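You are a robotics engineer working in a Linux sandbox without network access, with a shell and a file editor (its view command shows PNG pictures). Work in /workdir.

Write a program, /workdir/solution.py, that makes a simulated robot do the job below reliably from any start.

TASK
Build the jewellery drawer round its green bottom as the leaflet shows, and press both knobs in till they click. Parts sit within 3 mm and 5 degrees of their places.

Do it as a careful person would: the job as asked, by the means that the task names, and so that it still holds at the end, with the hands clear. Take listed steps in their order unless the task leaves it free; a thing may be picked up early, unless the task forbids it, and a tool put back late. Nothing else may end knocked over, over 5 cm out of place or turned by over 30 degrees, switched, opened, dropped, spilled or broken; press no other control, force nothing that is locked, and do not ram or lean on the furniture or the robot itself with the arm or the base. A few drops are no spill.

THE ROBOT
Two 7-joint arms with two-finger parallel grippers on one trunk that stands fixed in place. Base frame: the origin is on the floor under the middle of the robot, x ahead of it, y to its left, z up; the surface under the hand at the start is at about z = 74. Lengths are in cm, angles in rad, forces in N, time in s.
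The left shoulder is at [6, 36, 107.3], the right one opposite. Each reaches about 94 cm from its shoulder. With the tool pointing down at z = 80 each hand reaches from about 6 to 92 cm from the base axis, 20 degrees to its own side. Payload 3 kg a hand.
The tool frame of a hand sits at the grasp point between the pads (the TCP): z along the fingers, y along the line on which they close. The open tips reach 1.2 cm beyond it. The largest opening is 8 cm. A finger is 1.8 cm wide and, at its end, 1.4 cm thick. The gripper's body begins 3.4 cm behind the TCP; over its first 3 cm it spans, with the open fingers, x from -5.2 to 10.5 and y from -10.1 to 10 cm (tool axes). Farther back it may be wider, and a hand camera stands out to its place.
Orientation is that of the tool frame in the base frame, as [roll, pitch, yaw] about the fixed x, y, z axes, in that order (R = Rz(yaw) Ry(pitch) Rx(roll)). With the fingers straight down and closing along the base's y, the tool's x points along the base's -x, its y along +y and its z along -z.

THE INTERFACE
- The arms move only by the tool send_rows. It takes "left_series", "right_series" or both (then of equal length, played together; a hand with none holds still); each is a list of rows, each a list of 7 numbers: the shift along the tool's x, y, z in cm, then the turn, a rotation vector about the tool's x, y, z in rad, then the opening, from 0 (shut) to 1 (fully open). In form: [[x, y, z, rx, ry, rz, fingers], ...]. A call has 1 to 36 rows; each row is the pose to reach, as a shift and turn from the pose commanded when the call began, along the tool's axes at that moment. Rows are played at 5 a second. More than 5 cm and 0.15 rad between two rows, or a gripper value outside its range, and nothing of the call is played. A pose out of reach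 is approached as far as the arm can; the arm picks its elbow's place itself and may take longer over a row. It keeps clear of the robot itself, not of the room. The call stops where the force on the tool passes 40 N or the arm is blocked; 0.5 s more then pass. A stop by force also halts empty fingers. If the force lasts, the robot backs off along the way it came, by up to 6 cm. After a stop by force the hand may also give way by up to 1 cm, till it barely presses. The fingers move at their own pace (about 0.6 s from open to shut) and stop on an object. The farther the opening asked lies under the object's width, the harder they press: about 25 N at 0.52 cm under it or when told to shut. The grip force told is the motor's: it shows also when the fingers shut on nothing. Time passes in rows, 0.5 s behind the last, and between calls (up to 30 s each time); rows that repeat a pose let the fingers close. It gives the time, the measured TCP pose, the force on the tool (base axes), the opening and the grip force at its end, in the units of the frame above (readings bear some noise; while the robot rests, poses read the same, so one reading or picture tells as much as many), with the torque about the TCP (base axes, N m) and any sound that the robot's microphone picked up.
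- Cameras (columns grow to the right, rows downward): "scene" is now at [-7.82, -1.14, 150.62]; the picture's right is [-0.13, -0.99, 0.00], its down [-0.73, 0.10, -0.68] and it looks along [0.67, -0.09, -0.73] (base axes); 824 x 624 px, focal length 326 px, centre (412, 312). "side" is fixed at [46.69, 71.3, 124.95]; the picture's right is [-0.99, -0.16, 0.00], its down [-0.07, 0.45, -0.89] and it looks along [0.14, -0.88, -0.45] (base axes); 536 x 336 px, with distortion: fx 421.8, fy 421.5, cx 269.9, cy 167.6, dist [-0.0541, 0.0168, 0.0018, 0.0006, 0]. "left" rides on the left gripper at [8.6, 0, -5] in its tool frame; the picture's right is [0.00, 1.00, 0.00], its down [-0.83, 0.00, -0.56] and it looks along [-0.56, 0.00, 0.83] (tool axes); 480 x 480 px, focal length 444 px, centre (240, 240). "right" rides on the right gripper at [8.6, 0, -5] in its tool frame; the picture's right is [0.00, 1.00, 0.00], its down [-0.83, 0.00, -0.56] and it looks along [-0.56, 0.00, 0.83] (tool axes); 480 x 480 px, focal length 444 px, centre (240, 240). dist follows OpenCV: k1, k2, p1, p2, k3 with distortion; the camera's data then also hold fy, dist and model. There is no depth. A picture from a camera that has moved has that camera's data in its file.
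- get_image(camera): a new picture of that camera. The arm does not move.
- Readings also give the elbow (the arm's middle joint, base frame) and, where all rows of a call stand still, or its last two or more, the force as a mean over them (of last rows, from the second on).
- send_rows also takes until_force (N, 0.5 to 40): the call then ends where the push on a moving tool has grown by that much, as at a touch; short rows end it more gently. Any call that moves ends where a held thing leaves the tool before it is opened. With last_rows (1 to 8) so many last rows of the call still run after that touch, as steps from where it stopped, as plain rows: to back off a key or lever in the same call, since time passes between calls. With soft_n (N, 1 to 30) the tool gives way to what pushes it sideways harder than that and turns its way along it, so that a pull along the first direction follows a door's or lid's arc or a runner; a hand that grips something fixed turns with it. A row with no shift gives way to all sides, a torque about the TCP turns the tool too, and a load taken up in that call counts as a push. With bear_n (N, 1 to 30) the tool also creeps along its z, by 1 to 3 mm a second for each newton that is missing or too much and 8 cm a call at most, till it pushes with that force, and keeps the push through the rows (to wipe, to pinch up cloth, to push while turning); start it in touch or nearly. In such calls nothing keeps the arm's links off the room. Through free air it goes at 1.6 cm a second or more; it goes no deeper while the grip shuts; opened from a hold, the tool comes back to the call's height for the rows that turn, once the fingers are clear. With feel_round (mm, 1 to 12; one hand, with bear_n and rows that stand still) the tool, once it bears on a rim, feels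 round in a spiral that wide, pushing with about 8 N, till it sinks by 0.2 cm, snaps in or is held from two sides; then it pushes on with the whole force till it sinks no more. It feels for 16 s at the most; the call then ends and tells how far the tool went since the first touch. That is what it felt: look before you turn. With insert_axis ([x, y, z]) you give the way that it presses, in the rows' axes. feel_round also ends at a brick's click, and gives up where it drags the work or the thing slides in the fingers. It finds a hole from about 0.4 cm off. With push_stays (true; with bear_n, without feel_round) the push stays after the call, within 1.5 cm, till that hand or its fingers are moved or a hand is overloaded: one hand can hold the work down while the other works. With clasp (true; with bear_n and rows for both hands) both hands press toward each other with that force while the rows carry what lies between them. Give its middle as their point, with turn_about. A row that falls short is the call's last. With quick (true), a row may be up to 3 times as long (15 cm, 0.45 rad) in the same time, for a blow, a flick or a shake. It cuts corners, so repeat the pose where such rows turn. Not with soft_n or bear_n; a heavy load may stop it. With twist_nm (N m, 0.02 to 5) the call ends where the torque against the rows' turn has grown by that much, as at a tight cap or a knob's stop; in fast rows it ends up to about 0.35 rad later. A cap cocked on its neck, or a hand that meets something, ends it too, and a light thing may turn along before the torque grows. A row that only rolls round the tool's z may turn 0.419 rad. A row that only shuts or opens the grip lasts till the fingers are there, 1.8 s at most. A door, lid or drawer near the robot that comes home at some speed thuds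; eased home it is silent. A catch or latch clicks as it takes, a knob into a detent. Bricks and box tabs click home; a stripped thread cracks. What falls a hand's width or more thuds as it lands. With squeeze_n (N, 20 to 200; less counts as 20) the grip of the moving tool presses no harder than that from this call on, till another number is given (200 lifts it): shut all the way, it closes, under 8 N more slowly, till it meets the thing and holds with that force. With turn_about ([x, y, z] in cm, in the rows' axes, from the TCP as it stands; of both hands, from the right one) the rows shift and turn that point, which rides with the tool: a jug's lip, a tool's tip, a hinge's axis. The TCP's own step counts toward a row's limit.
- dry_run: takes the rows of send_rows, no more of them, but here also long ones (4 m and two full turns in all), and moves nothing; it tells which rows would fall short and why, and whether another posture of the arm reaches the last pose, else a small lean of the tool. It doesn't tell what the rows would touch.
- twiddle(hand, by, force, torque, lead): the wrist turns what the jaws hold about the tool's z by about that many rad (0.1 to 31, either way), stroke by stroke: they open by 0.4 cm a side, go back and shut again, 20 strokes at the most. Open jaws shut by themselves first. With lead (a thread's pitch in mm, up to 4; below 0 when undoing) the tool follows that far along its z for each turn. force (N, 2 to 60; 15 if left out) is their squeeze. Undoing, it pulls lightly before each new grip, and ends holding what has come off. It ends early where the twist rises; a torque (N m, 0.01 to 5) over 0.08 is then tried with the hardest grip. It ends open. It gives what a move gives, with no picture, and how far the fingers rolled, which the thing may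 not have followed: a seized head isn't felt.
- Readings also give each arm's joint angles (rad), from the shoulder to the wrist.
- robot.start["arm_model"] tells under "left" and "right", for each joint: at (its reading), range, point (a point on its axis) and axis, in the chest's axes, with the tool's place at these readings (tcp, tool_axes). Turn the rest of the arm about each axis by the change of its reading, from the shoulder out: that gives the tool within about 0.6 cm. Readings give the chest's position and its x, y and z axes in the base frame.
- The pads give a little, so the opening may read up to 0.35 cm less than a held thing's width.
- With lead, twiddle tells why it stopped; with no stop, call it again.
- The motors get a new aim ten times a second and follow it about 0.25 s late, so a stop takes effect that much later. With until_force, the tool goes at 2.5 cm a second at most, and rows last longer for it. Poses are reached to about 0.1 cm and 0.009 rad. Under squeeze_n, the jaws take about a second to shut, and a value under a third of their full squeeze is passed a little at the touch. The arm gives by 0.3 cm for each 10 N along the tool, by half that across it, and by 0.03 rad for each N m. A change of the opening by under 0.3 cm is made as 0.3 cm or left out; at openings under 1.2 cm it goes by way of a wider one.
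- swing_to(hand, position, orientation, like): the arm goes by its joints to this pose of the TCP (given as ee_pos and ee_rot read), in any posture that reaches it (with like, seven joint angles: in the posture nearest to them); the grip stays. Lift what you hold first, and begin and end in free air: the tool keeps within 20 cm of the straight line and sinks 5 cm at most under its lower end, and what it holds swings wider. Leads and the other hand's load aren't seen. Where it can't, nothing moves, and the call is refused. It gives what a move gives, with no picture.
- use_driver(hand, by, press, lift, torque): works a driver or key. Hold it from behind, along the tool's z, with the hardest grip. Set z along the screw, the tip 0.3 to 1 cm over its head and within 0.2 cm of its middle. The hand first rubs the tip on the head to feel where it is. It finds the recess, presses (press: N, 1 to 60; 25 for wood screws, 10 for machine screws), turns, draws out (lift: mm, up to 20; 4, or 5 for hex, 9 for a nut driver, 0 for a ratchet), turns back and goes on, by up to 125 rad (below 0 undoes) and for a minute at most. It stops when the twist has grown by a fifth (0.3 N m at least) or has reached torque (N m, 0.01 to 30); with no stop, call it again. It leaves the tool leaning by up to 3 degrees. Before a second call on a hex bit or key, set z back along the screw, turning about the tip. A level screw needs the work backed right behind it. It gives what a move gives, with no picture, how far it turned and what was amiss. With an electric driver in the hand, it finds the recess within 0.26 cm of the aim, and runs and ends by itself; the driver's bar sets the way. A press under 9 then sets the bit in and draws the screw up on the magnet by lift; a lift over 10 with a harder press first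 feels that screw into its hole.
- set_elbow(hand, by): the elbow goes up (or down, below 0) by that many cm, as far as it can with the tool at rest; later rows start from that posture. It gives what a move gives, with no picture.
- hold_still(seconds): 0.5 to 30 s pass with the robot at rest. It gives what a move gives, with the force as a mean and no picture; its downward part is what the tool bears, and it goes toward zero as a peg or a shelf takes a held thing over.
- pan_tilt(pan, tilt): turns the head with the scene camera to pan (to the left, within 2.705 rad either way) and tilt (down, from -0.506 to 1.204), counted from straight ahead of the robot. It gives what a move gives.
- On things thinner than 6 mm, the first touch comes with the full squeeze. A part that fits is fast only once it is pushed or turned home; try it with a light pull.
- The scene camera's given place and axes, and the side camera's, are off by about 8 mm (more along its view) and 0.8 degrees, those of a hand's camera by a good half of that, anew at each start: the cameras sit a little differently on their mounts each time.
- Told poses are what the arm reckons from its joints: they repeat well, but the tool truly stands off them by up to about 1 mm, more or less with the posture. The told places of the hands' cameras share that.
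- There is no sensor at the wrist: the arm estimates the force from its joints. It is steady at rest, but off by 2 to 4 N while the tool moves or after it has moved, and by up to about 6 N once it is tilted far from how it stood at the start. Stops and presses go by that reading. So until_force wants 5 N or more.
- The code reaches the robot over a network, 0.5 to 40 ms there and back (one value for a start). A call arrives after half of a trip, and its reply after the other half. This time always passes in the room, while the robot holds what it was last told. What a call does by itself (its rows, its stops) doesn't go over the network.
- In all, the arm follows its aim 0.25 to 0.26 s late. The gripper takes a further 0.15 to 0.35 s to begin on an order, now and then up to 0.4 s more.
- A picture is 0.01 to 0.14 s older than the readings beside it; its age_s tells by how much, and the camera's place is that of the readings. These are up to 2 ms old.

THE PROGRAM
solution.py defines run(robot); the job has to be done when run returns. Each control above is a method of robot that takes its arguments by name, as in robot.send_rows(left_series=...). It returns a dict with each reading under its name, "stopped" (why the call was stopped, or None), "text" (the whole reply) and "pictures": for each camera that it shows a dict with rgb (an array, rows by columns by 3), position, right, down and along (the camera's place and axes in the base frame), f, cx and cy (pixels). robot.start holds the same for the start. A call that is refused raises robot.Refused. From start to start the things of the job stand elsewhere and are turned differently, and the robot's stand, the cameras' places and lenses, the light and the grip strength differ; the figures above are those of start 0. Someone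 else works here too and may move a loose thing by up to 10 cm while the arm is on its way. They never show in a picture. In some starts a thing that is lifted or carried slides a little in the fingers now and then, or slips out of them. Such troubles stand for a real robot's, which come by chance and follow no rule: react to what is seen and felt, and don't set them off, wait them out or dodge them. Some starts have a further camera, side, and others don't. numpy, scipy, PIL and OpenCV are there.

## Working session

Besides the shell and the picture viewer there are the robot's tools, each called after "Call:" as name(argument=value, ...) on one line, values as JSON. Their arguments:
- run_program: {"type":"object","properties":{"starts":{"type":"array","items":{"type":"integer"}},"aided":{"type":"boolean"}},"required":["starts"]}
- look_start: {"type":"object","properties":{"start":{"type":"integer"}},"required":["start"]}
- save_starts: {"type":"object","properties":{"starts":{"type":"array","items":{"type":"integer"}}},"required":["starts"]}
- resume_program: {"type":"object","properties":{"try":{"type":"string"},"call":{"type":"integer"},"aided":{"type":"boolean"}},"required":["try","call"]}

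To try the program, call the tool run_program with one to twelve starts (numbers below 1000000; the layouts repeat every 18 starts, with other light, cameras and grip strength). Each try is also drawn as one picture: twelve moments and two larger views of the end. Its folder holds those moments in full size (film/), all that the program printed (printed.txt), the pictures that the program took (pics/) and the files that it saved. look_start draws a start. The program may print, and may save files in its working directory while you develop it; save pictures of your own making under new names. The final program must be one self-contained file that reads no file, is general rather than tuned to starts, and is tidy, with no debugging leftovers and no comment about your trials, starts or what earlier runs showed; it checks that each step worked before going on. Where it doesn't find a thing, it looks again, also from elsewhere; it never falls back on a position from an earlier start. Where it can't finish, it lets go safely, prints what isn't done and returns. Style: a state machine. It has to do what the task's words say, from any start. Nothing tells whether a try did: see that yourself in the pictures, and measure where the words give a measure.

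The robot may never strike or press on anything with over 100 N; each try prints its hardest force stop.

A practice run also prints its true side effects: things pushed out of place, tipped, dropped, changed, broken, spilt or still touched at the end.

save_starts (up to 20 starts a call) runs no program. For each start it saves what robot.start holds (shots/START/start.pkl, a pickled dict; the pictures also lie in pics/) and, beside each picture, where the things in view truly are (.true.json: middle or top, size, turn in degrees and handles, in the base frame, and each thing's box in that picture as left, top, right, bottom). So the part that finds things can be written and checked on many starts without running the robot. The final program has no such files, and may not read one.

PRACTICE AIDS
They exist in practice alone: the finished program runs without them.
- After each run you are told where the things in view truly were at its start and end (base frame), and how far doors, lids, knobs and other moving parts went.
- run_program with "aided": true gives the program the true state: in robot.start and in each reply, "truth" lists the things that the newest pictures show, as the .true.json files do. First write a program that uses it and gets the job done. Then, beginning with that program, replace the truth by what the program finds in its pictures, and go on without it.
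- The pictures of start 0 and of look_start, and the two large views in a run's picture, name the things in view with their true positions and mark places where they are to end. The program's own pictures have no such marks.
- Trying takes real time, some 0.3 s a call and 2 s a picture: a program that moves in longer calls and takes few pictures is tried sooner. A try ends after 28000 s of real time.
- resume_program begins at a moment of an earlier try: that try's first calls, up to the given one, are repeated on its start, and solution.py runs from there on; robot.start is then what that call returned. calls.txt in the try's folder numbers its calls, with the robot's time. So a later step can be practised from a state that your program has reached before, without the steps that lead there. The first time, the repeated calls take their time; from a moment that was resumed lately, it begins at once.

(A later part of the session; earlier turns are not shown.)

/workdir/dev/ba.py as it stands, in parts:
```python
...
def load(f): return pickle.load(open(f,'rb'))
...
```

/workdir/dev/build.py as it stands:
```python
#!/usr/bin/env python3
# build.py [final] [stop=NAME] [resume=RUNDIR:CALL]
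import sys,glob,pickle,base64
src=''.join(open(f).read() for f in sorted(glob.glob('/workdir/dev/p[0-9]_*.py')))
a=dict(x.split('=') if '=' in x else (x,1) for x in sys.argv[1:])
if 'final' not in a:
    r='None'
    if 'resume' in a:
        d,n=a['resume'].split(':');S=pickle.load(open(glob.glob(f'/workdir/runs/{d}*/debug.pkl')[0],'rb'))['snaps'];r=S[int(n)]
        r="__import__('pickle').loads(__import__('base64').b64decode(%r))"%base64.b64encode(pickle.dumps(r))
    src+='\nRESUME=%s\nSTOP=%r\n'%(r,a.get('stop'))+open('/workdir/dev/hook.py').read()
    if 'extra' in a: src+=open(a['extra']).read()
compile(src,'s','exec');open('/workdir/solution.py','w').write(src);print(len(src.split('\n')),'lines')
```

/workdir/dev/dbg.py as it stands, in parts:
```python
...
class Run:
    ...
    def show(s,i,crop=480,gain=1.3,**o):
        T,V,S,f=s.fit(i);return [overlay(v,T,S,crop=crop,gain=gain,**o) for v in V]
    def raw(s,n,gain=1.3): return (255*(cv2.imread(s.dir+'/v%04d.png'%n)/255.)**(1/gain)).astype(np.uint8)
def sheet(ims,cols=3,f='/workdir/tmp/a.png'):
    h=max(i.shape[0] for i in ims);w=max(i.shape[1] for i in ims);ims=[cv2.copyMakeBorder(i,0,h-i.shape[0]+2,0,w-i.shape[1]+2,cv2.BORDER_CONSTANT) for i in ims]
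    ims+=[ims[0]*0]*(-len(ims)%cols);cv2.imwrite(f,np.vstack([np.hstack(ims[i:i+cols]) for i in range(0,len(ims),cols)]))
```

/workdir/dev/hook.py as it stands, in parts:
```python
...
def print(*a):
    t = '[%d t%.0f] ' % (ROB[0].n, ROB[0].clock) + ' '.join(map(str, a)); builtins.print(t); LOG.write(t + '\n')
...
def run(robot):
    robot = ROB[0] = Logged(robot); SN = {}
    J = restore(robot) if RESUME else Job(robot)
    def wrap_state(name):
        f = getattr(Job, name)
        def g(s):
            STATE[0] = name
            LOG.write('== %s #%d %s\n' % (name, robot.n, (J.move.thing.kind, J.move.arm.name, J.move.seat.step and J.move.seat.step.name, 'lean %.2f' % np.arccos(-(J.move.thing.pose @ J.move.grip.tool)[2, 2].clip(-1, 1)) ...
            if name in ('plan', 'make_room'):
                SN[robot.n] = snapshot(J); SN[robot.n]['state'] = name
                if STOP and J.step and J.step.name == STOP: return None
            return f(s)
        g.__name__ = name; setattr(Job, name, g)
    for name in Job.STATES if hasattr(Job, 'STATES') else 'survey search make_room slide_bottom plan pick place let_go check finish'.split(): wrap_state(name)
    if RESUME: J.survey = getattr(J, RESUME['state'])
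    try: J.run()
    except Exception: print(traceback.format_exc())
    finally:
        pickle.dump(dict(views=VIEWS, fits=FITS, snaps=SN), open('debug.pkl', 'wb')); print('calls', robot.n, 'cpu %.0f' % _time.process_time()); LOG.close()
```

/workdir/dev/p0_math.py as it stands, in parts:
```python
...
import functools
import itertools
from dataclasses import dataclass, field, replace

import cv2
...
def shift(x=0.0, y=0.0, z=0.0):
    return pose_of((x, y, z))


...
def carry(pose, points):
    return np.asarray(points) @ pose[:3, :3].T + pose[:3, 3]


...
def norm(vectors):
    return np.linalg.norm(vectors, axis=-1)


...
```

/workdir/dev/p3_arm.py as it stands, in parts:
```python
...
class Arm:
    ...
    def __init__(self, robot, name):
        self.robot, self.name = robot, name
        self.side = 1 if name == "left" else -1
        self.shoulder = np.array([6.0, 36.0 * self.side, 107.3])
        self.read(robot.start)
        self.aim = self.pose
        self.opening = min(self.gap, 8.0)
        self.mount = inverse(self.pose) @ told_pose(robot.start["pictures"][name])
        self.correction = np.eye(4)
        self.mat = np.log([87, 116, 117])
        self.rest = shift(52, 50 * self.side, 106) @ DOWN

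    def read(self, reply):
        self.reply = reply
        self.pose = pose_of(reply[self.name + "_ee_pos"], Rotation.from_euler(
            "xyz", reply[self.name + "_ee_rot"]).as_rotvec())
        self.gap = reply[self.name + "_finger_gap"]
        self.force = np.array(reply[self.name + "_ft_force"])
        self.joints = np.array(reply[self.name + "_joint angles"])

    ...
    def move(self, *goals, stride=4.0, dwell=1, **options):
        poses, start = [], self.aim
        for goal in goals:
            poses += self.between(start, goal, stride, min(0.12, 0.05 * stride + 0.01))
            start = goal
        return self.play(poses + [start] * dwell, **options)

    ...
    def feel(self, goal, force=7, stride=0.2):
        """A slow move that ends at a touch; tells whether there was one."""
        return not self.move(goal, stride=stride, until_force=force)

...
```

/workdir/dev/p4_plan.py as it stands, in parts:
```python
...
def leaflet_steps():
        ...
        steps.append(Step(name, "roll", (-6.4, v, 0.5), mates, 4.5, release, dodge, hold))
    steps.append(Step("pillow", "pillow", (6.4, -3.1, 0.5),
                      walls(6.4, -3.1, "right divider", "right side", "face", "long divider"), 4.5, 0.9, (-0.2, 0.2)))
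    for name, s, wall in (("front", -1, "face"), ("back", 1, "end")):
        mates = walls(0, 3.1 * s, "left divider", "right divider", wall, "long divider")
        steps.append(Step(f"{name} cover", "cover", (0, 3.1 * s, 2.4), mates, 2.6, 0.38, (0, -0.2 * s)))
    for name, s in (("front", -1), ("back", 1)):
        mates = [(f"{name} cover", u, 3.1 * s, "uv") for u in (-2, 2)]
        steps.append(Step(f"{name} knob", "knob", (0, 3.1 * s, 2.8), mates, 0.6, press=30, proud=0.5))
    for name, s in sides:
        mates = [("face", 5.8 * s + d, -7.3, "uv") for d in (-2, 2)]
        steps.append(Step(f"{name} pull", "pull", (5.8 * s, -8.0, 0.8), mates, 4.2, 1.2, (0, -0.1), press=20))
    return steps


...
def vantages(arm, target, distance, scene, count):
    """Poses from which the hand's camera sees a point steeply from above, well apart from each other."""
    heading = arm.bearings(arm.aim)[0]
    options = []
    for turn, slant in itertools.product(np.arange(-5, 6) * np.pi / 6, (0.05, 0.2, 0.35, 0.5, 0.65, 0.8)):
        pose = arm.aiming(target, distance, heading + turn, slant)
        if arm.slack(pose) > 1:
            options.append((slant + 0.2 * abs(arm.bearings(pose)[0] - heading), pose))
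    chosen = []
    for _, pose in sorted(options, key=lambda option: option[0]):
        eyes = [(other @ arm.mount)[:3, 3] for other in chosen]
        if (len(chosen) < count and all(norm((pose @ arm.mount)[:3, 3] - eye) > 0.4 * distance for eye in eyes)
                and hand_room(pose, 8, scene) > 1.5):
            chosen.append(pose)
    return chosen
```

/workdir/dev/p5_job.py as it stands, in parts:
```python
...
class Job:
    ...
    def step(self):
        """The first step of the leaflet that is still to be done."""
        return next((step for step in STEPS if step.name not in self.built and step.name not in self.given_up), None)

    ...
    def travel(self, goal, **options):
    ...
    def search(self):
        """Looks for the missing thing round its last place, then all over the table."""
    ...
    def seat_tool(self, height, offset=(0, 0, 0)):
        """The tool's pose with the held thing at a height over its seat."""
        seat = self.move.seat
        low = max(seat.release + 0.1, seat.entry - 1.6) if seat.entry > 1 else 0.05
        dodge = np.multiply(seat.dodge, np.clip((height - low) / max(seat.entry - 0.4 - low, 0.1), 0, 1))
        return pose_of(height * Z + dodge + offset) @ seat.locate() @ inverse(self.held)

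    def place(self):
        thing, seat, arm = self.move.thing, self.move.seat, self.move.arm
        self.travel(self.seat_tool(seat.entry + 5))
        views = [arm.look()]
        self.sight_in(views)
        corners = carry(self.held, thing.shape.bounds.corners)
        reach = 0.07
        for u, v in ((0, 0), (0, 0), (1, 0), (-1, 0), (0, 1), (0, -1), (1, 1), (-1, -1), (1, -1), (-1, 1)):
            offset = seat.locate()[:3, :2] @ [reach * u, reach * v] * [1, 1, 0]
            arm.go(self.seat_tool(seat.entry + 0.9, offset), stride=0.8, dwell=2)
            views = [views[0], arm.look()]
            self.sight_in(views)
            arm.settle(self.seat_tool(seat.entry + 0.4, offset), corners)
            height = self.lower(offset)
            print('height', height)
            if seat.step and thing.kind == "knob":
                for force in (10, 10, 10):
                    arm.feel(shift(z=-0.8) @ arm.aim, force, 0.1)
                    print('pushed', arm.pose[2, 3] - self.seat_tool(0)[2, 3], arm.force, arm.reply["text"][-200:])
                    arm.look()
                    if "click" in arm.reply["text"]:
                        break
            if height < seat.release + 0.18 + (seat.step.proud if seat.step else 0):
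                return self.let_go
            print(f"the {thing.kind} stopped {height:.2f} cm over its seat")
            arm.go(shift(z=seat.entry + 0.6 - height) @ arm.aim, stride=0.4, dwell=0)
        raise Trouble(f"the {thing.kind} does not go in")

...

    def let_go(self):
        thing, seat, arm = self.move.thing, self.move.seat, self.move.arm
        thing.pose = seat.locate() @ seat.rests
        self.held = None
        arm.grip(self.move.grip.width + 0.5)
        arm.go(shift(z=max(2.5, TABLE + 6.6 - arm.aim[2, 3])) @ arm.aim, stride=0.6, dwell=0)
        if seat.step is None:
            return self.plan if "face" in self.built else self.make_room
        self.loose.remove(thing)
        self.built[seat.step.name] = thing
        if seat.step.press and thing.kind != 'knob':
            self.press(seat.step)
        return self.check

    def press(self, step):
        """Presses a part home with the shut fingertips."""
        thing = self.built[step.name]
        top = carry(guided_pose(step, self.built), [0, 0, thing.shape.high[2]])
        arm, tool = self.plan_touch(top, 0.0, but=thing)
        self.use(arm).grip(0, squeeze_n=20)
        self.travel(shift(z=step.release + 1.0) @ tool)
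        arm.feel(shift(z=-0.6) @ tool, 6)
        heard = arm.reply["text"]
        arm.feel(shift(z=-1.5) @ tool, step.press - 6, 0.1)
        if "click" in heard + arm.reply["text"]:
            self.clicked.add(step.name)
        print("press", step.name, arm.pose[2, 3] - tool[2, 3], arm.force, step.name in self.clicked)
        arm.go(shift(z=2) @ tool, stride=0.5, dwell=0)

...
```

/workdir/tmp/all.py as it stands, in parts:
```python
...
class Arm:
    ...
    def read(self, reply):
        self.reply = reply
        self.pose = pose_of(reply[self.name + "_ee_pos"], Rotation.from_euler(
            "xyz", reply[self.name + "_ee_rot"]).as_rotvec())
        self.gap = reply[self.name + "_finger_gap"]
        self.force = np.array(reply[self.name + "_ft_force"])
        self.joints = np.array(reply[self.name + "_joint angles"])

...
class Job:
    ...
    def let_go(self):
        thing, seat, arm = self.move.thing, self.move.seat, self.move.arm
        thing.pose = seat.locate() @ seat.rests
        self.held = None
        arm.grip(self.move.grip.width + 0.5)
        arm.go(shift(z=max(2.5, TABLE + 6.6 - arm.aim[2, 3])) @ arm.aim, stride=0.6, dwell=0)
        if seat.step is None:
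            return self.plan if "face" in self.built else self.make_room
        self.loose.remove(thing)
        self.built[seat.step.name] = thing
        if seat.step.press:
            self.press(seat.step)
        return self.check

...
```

```bash
cd /workdir && sed -n '/== plan #643/,/== plan #718/p' runs/014_start22/log.txt | grep -v "n2  p" | cut -c1-170 | head -64; grep -h heard runs/01[1-4]*/log.txt | cut -c1-170; cat > tmp/v.py <<'E'
exec(open('/workdir/dev/dbg.py').read())
R=Run('014')
for n in sorted(R.V):
    if 640<n<690: print(n,[(t['centre'],t['yaw'],t['tilt']) for t in R.V[n]['truth'] if 'pull' in t['name']])
sheet([R.raw(n) for n in sorted(R.V) if 644<n<662 or n>714],4)
E
python3 tmp/v.py
```

```text
== plan #643 
== pick #643 ('pull', 'left', None, 'lean 0.00', 3.4)
  #644 t890 send_ l n7  p[47.95 -2.   87.41] F[-0.7  0.5  0.2] gap8.00  
  fit67 ['pull'] views [645] sup 0.88 n 219 shift [0.02 0.03 0.11] turn [-0.     0.    -0.007]
  #646 t892 send_ l n8  p[47.95 -1.92 81.67] F[-0.4  1.3  1.5] gap3.39  
  fit68 ['pull'] views [645, 647] sup 0.88 n 423 shift [0.   0.   0.01] turn [-0.     0.     0.003]
  #648 t893 send_ l n3  p[47.94 -1.93 80.68] F[-0.7  2.2  2.6] gap3.39  
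  #650 t896 send_ l n9 {'until_force': 8} p[47.97 -1.95 78.49] F[-1.   0.3  2. ] gap3.39  
  #651 t899 send_ l n6 {'squeeze_n': 60} p[47.97 -1.95 78.5 ] F[-1.2  0.6  2.2] gap1.92  
  fit69 ['pull'] views [652] sup 0.85 n 179 shift [-0.02 -0.03 -0.02] turn [-0.003 -0.    -0.   ]
  fit70 ['pull'] views [652] sup 0.87 n 179 shift [0.   0.03 0.03] turn [-0.013  0.    -0.   ]
  fit71 ['pull'] views [652] sup 0.87 n 178 shift [0.   0.03 0.03] turn [-0.014  0.    -0.   ]
  #653 t900 send_ l n4  p[47.99 -1.97 79.71] F[-1.1  2.4  0.6] gap1.92  
== place #653 
  #654 t901 send_ l n4  p[47.97 -1.93 85.2 ] F[-1.6  1.   1.2] gap0.00 stopped in row 4 (left hand): the held thing left the tool 
[654 t901] place: the left arm was stopped: stopped in row 4 (left hand): the held thing left the tool; the commanded pose is now the measured one
== search #654 
  #655 t903 send_ l n7  p[ 47.88  -4.88 101.21] F[-0.9  1.4  0.3] gap8.00  
  #657 t905 send_ l n6  p[48.15  7.25 99.77] F[-1.5  0.5  1.9] gap8.00  
  #659 t908 send_ l n11  p[40.09  2.81 99.78] F[0.  1.3 1.4] gap8.00  
[660 t908] found the pull again
== plan #660 
== pick #660 ('pull', 'left', None, 'lean 0.00', 3.4)
  #661 t912 send_ l n11  p[48.01 -2.01 87.42] F[-1.3  1.6  1.7] gap8.00  
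  fit72 ['pull'] views [662] sup 0.91 n 209 shift [-0.03  0.04  0.06] turn [-0.    -0.    -0.035]
  #663 t914 send_ l n8  p[47.9  -2.01 81.75] F[-0.4  0.8  2.4] gap3.37  
  fit73 ['pull'] views [662, 664] sup 0.88 n 430 shift [-0. -0. -0.] turn [-0.     0.    -0.002]
  #665 t915 send_ l n3  p[47.89 -2.03 80.71] F[-2.   1.5  2.8] gap3.37  
  #666 t918 send_ l n9 {'until_force': 8} p[47.91 -2.03 78.52] F[-0.1 -0.5  3. ] gap3.37  
  #667 t920 send_ l n6 {'squeeze_n': 60} p[47.91 -2.03 78.52] F[-0.4 -0.5  3. ] gap1.92  
  fit74 ['pull'] views [668] sup 0.86 n 183 shift [-0.07 -0.01 -0.05] turn [-0.003  0.001 -0.   ]
  fit75 ['pull'] views [668] sup 0.88 n 194 shift [0.   0.02 0.02] turn [-0.014  0.001 -0.   ]
  fit76 ['pull'] views [668] sup 0.88 n 194 shift [0.   0.02 0.02] turn [-0.015  0.001 -0.   ]
  #669 t921 send_ l n4  p[47.9  -2.03 79.71] F[-1.   0.8 -0.2] gap1.92  
== place #669 
  #670 t922 send_ l n4  p[47.96 -2.   85.21] F[-1.3  0.5  0.3] gap1.92  
  #671 t924 send_ l n7  p[48.05 -1.98 85.28] F[-1.1  1.9  0.9] gap1.92  
  #672 t926 send_ l n4  p[48.02 -1.94 83.93] F[-0.5  0.9  1.4] gap1.92  
  fit77 ['pull'] views [673] sup 0.74 n 194 shift [-0.03  0.01  0.06] turn [-0.008 -0.008 -0.   ]
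  fit78 ['pull'] views [673] sup 0.74 n 194 shift [-0.03  0.01  0.07] turn [-0.009 -0.009 -0.   ]
  #674 t928 send_ l n8  p[48.06 -1.95 79.87] F[-0.6  0.9  1.9] gap1.92  
  fit79 ['pull'] views [675] sup 0.70 n 194 shift [-0.05  0.01  0.03] turn [-0.008 -0.008 -0.   ]
  fit80 ['pull'] views [675] sup 0.70 n 194 shift [-0.05  0.02  0.04] turn [-0.009 -0.009 -0.   ]
  #681 t934 send_ l n5 {'until_force': 7} p[48.02 -2.04 78.73] F[-0.7  1.1  1.2] gap1.92  
  #682 t935 send_ l n5 {'until_force': 7} p[48.13 -1.93 78.51] F[-0.9  0.9  0.1] gap1.92 stopped in row 4 (left hand): TOUCH 
[682 t935] height 0.07886845054635216
== let_go #682 
  #683 t938 send_ l n6  p[48.02 -1.95 78.52] F[-0.4  0.6  0.3] gap2.54  
  #684 t939 send_ l n5  p[48.08 -1.97 81.01] F[-1.3  1.5 -0.7] gap2.54  
== plan #684 
== pick #684 ('pull', 'left', 'right pull', 'lean 0.00', 3.4)
  #686 t947 send_ l n29  p[47.92 -1.96 87.34] F[0.  1.7 0.2] gap7.96  
  fit81 ['pull'] views [687] sup 0.87 n 220 shift [0.01 0.09 0.11] turn [-0.     0.     0.003]
  #688 t949 send_ l n8  p[47.99 -1.91 81.66] F[-1.2  1.7  2. ] gap3.39  
  fit82 ['pull'] views [687, 689] sup 0.85 n 438 shift [-0.   -0.   -0.01] turn [-0.     0.    -0.001]
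  #690 t950 send_ l n3  p[48.   -1.93 80.65] F[-2.   0.4  1.8] gap3.39  
  #691 t952 send_ l n9 {'until_force': 8} p[47.99 -1.97 78.43] F[-0.4  0.6  2.1] gap3.39  
  #692 t955 send_ l n6 {'squeeze_n': 60} p[47.99 -1.97 78.43] F[-0.5  0.7  2.1] gap1.92  
  fit83 ['pull'] views [693] sup 0.80 n 184 shift [0.02 0.05 0.01] turn [ 0.003 -0.     0.001]
  fit84 ['pull'] views [693] sup 0.81 n 198 shift [ 0.01 -0.01  0.02] turn [0.009 0.007 0.   ]
  fit85 ['pull'] views [693] sup 0.81 n 198 shift [ 0.02 -0.02  0.02] turn [0.01  0.008 0.   ]
  #694 t956 send_ l n4  p[47.95 -1.93 79.61] F[-0.2  1.1  0. ] gap1.92  
== place #694 
  #695 t958 send_ l n4  p[47.95 -1.91 85.06] F[-1.   0.3  1.1] gap1.92  
  #539 t748 send_ r n9 {'until_force': 10} p[58.05  4.81 78.81] F[ 0.  -0.1  0.6] gap1.27 stopped in row 9 (right hand): TOUCH heard: snap
heard: snap
641 [([52.9, 10.5, 76.9], -89.0, 2), ([48.1, -2.0, 76.1], 89.0, 0)]
643 [([52.9, 10.5, 76.9], -89.0, 2), ([48.1, -2.0, 76.1], 89.0, 0)]
645 [([52.9, 10.5, 76.9], -89.0, 2), ([48.1, -2.0, 76.1], 89.0, 0)]
647 [([52.9, 10.5, 76.9], -89.0, 2), ([48.1, -2.0, 76.1], 89.0, 0)]
652 [([52.9, 10.5, 76.9], -89.0, 2), ([48.0, -2.0, 76.1], 89.0, 0)]
656 [([52.9, 10.5, 76.9], -89.0, 2), ([48.0, -2.0, 76.1], 89.0, 0)]
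658 [([52.9, 10.5, 76.9], -89.0, 2), ([48.0, -2.0, 76.1], 89.0, 0)]
660 [([52.9, 10.5, 76.9], -89.0, 2), ([48.0, -2.0, 76.1], 89.0, 0)]
662 [([52.9, 10.5, 76.9], -89.0, 2), ([48.0, -2.0, 76.1], 89.0, 0)]
664 [([52.9, 10.5, 76.9], -89.0, 2), ([48.0, -2.0, 76.1], 89.0, 0)]
668 [([52.9, 10.5, 76.9], -89.0, 2), ([47.9, -2.0, 76.1], 89.0, 0)]
673 [([52.9, 10.5, 76.9], -89.0, 2), ([48.0, -1.9, 81.5], 136.0, 0)]
675 [([52.9, 10.5, 76.9], -89.0, 2), ([48.0, -1.9, 77.4], 136.0, 0)]
687 [([52.9, 10.5, 76.9], -89.0, 2), ([48.0, -1.9, 76.1], 136.0, 0)]
689 [([52.9, 10.5, 76.9], -89.0, 2), ([48.0, -1.9, 76.1], 136.0, 0)]
```

View /workdir/tmp/a.png

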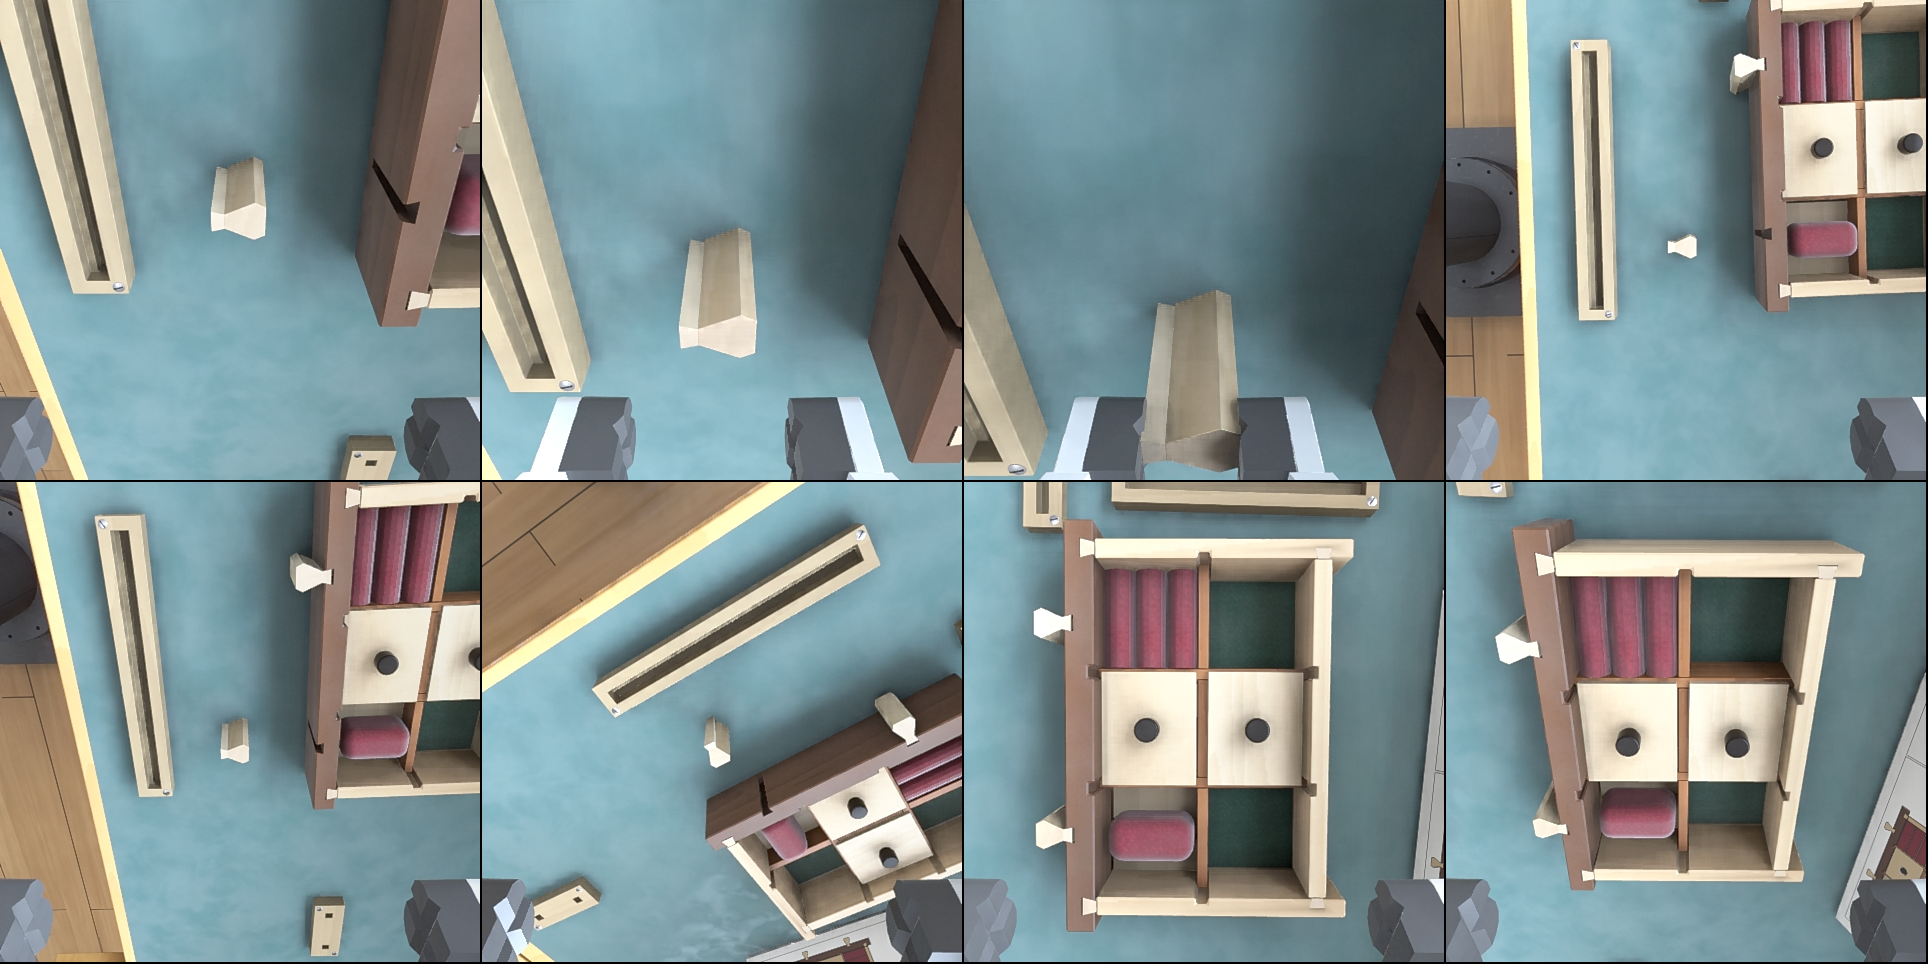

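```bash
cd /workdir
python3 - <<'E'
s=open('dev/p3_arm.py').read()
s=s.replace('''        self.side = 1 if name == "left" else -1
''','''        self.side = 1 if name == "left" else -1
        self.clicks = 0
''')
s=s.replace('''        self.gap = reply[self.name + "_finger_gap"]
''','''        self.gap = reply[self.name + "_finger_gap"]
        self.clicks += bool(re.search("heard:.*(snap|click)", reply["text"]))
''')
open('dev/p3_arm.py','w').write(s)
s=open('dev/p0_math.py').read()
s=s.replace("import itertools\n","import itertools\nimport re\n")
open('dev/p0_math.py','w').write(s)
s=open('dev/p4_plan.py').read()
s=s.replace("press=30, proud=0.5","proud=0.2")
s=s.replace('''all(norm((pose @ arm.mount)[:3, 3] - eye) > 0.4 * distance for eye in eyes)''','''all(abs((pose @ arm.mount)[:2, 3] - eye[:2]).min() > 0.2 * distance for eye in eyes)''')
open('dev/p4_plan.py','w').write(s)
s=open('dev/p5_job.py').read()
a=s.index("            if seat.step and thing.kind == \"knob\":");b=s.index("            if height < seat.release + 0.18")
s=s[:a]+s[b:]
s=s.replace('''                return self.let_go
''','''                return self.snap_in if seat.step and thing.kind == "knob" else self.let_go
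''')
s=s.replace('''        self.travel(self.seat_tool(seat.entry + 5))
''','''        arm.clicks = 0
        self.travel(self.seat_tool(seat.entry + 5))
''')
s=s.replace('''    def let_go(self):''','''    def snap_in(self):
        """Presses the held knob in till it clicks."""
        arm = self.move.arm
        for force in (20, 30, 35):
            if not arm.clicks:
                arm.feel(shift(z=-1.6) @ arm.aim, force, 0.1)
        print('snap', arm.clicks, arm.pose[2, 3] - self.seat_tool(0)[2, 3])
        if arm.clicks:
            self.clicked.add(self.move.seat.step.name)
        return self.let_go

    def let_go(self):''')
s=s.replace("        if seat.step.press and thing.kind != 'knob':\n","        if seat.step.press:\n")
s=s.replace('''        heard = arm.reply["text"]
        arm.feel(shift(z=-1.5) @ tool, step.press - 6, 0.1)
        if "click" in heard + arm.reply["text"]:
            self.clicked.add(step.name)
''','''        arm.feel(shift(z=-1.5) @ tool, step.press, 0.1)
''')
open('dev/p5_job.py','w').write(s)
s=open('dev/hook.py').read()
s=s.replace("let_go check","snap_in let_go check")
open('dev/hook.py','w').write(s)
E
cat > dev/score.py <<'E'
import sys,glob,pickle,re,numpy as np
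def score(d):
    D=pickle.load(open(d+'/debug.pkl','rb'));L=open(d+'/log.txt').read()
    last={}
    for n in sorted(D['views']):
        T=D['views'][n]['truth']
        if sum(t['name'] in('drawer side','drawer face','drawer end','lined drawer bottom') for t in T)>=4: last=T
    out=''
    if last:
        b=[t for t in last if t['name']=='lined drawer bottom'][0];a=np.radians(b['yaw']);a=a if np.sin(a)<0 else a+np.pi
        R=np.array([[np.cos(a),np.sin(a),0],[-np.sin(a),np.cos(a),0],[0,0,1]])
        P={'drawer face':[(0,-6.7,2.5)],'drawer end':[(0,6.4,2.5)],'drawer side':[(-9.8,.7,2.5),(9.8,.7,2.5)],'long divider':[(0,0,1.75)],'short divider':[(-3.2,0,1.75),(3.2,0,1.75)],'ring roll':[(-6.4,v,1.85) for v in(-1.25,-3.1,-4.95)],'watch pillow':[(6.4,-3.1,2.3)],'small cover':[(0,-3.1,2.9),(0,3.1,2.9)],'drawer pull':[(-5.8,-8,2.9),(5.8,-8,2.9)],'ebony knob':[(0,-3.1,3.75),(0,3.1,3.75)]}
        E=[]
        for t in last:
            if t['name'] in P:
                p=R@(np.array(t['centre'])-[*b['centre'][:2],74]);e=min(np.linalg.norm(p-q) for q in P[t['name']]);dy=(t['yaw']-b['yaw']+90)%180-90
                E.append((e,t['name'],t['tilt'],0 if 'knob' in t['name'] else dy))
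        out='%d parts seen, worst %.2f %s tilt %d yaw %d'%(len(E),*max(E)[:2],max(e[2] for e in E),max(abs(e[3]) for e in E))
    print(d.split('/')[-1],out,'snaps',L.count('heard: snap'))
    for l in L.split('\n'):
        if l.startswith('[') and not re.search(r'\] (height|press|snap [1-9]|calls)',l):
            m=re.search(r'off \[(.*)\] turned (.*) support (.*) free (.*) dz (.*)',l)
            if m and max(map(abs,map(float,m[1].split())))<.2 and float(m[3])>.6 and float(m[4])-float(m[3])<.13: continue
            print('   ',l[:170])
        elif 'Error' in l or 'File "' in l: print('   ',l[:170])
for p in sys.argv[1:]:
    for d in sorted(glob.glob(f'/workdir/runs/{p}*')): score(d)
E
python3 dev/score.py 014; dev/build.py
```

```text
014_start22 15 parts seen, worst 0.19 watch pillow tilt 2 yaw 1 snaps 2
    [539 t748] pushed 0.03619463364590558 [ 0.  -0.1  0.6]  pan, tilt: [0.061, 0.862]
    [541 t749] pushed 0.06619463364590672 [-0.1 -0.4  0.9] , 1.0]]
    [543 t751] pushed 0.06619463364590672 [-0.1  0.3  0.9] , 1.0]]
    [595 t819] pushed 0.15357995322578688 [-1.7  0.4  3.1] , 1.0]]
    [597 t821] pushed 0.15357995322578688 [-1.8  1.2  2.8] , 1.0]]
    [599 t823] pushed 0.15357995322578688 [-0.8 -0.5  1.8] , 1.0]]
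    [654 t901] place: the left arm was stopped: stopped in row 4 (left hand): the held thing left the tool; the commanded pose is now the measured one
    [660 t908] found the pull again
1748 lines
```

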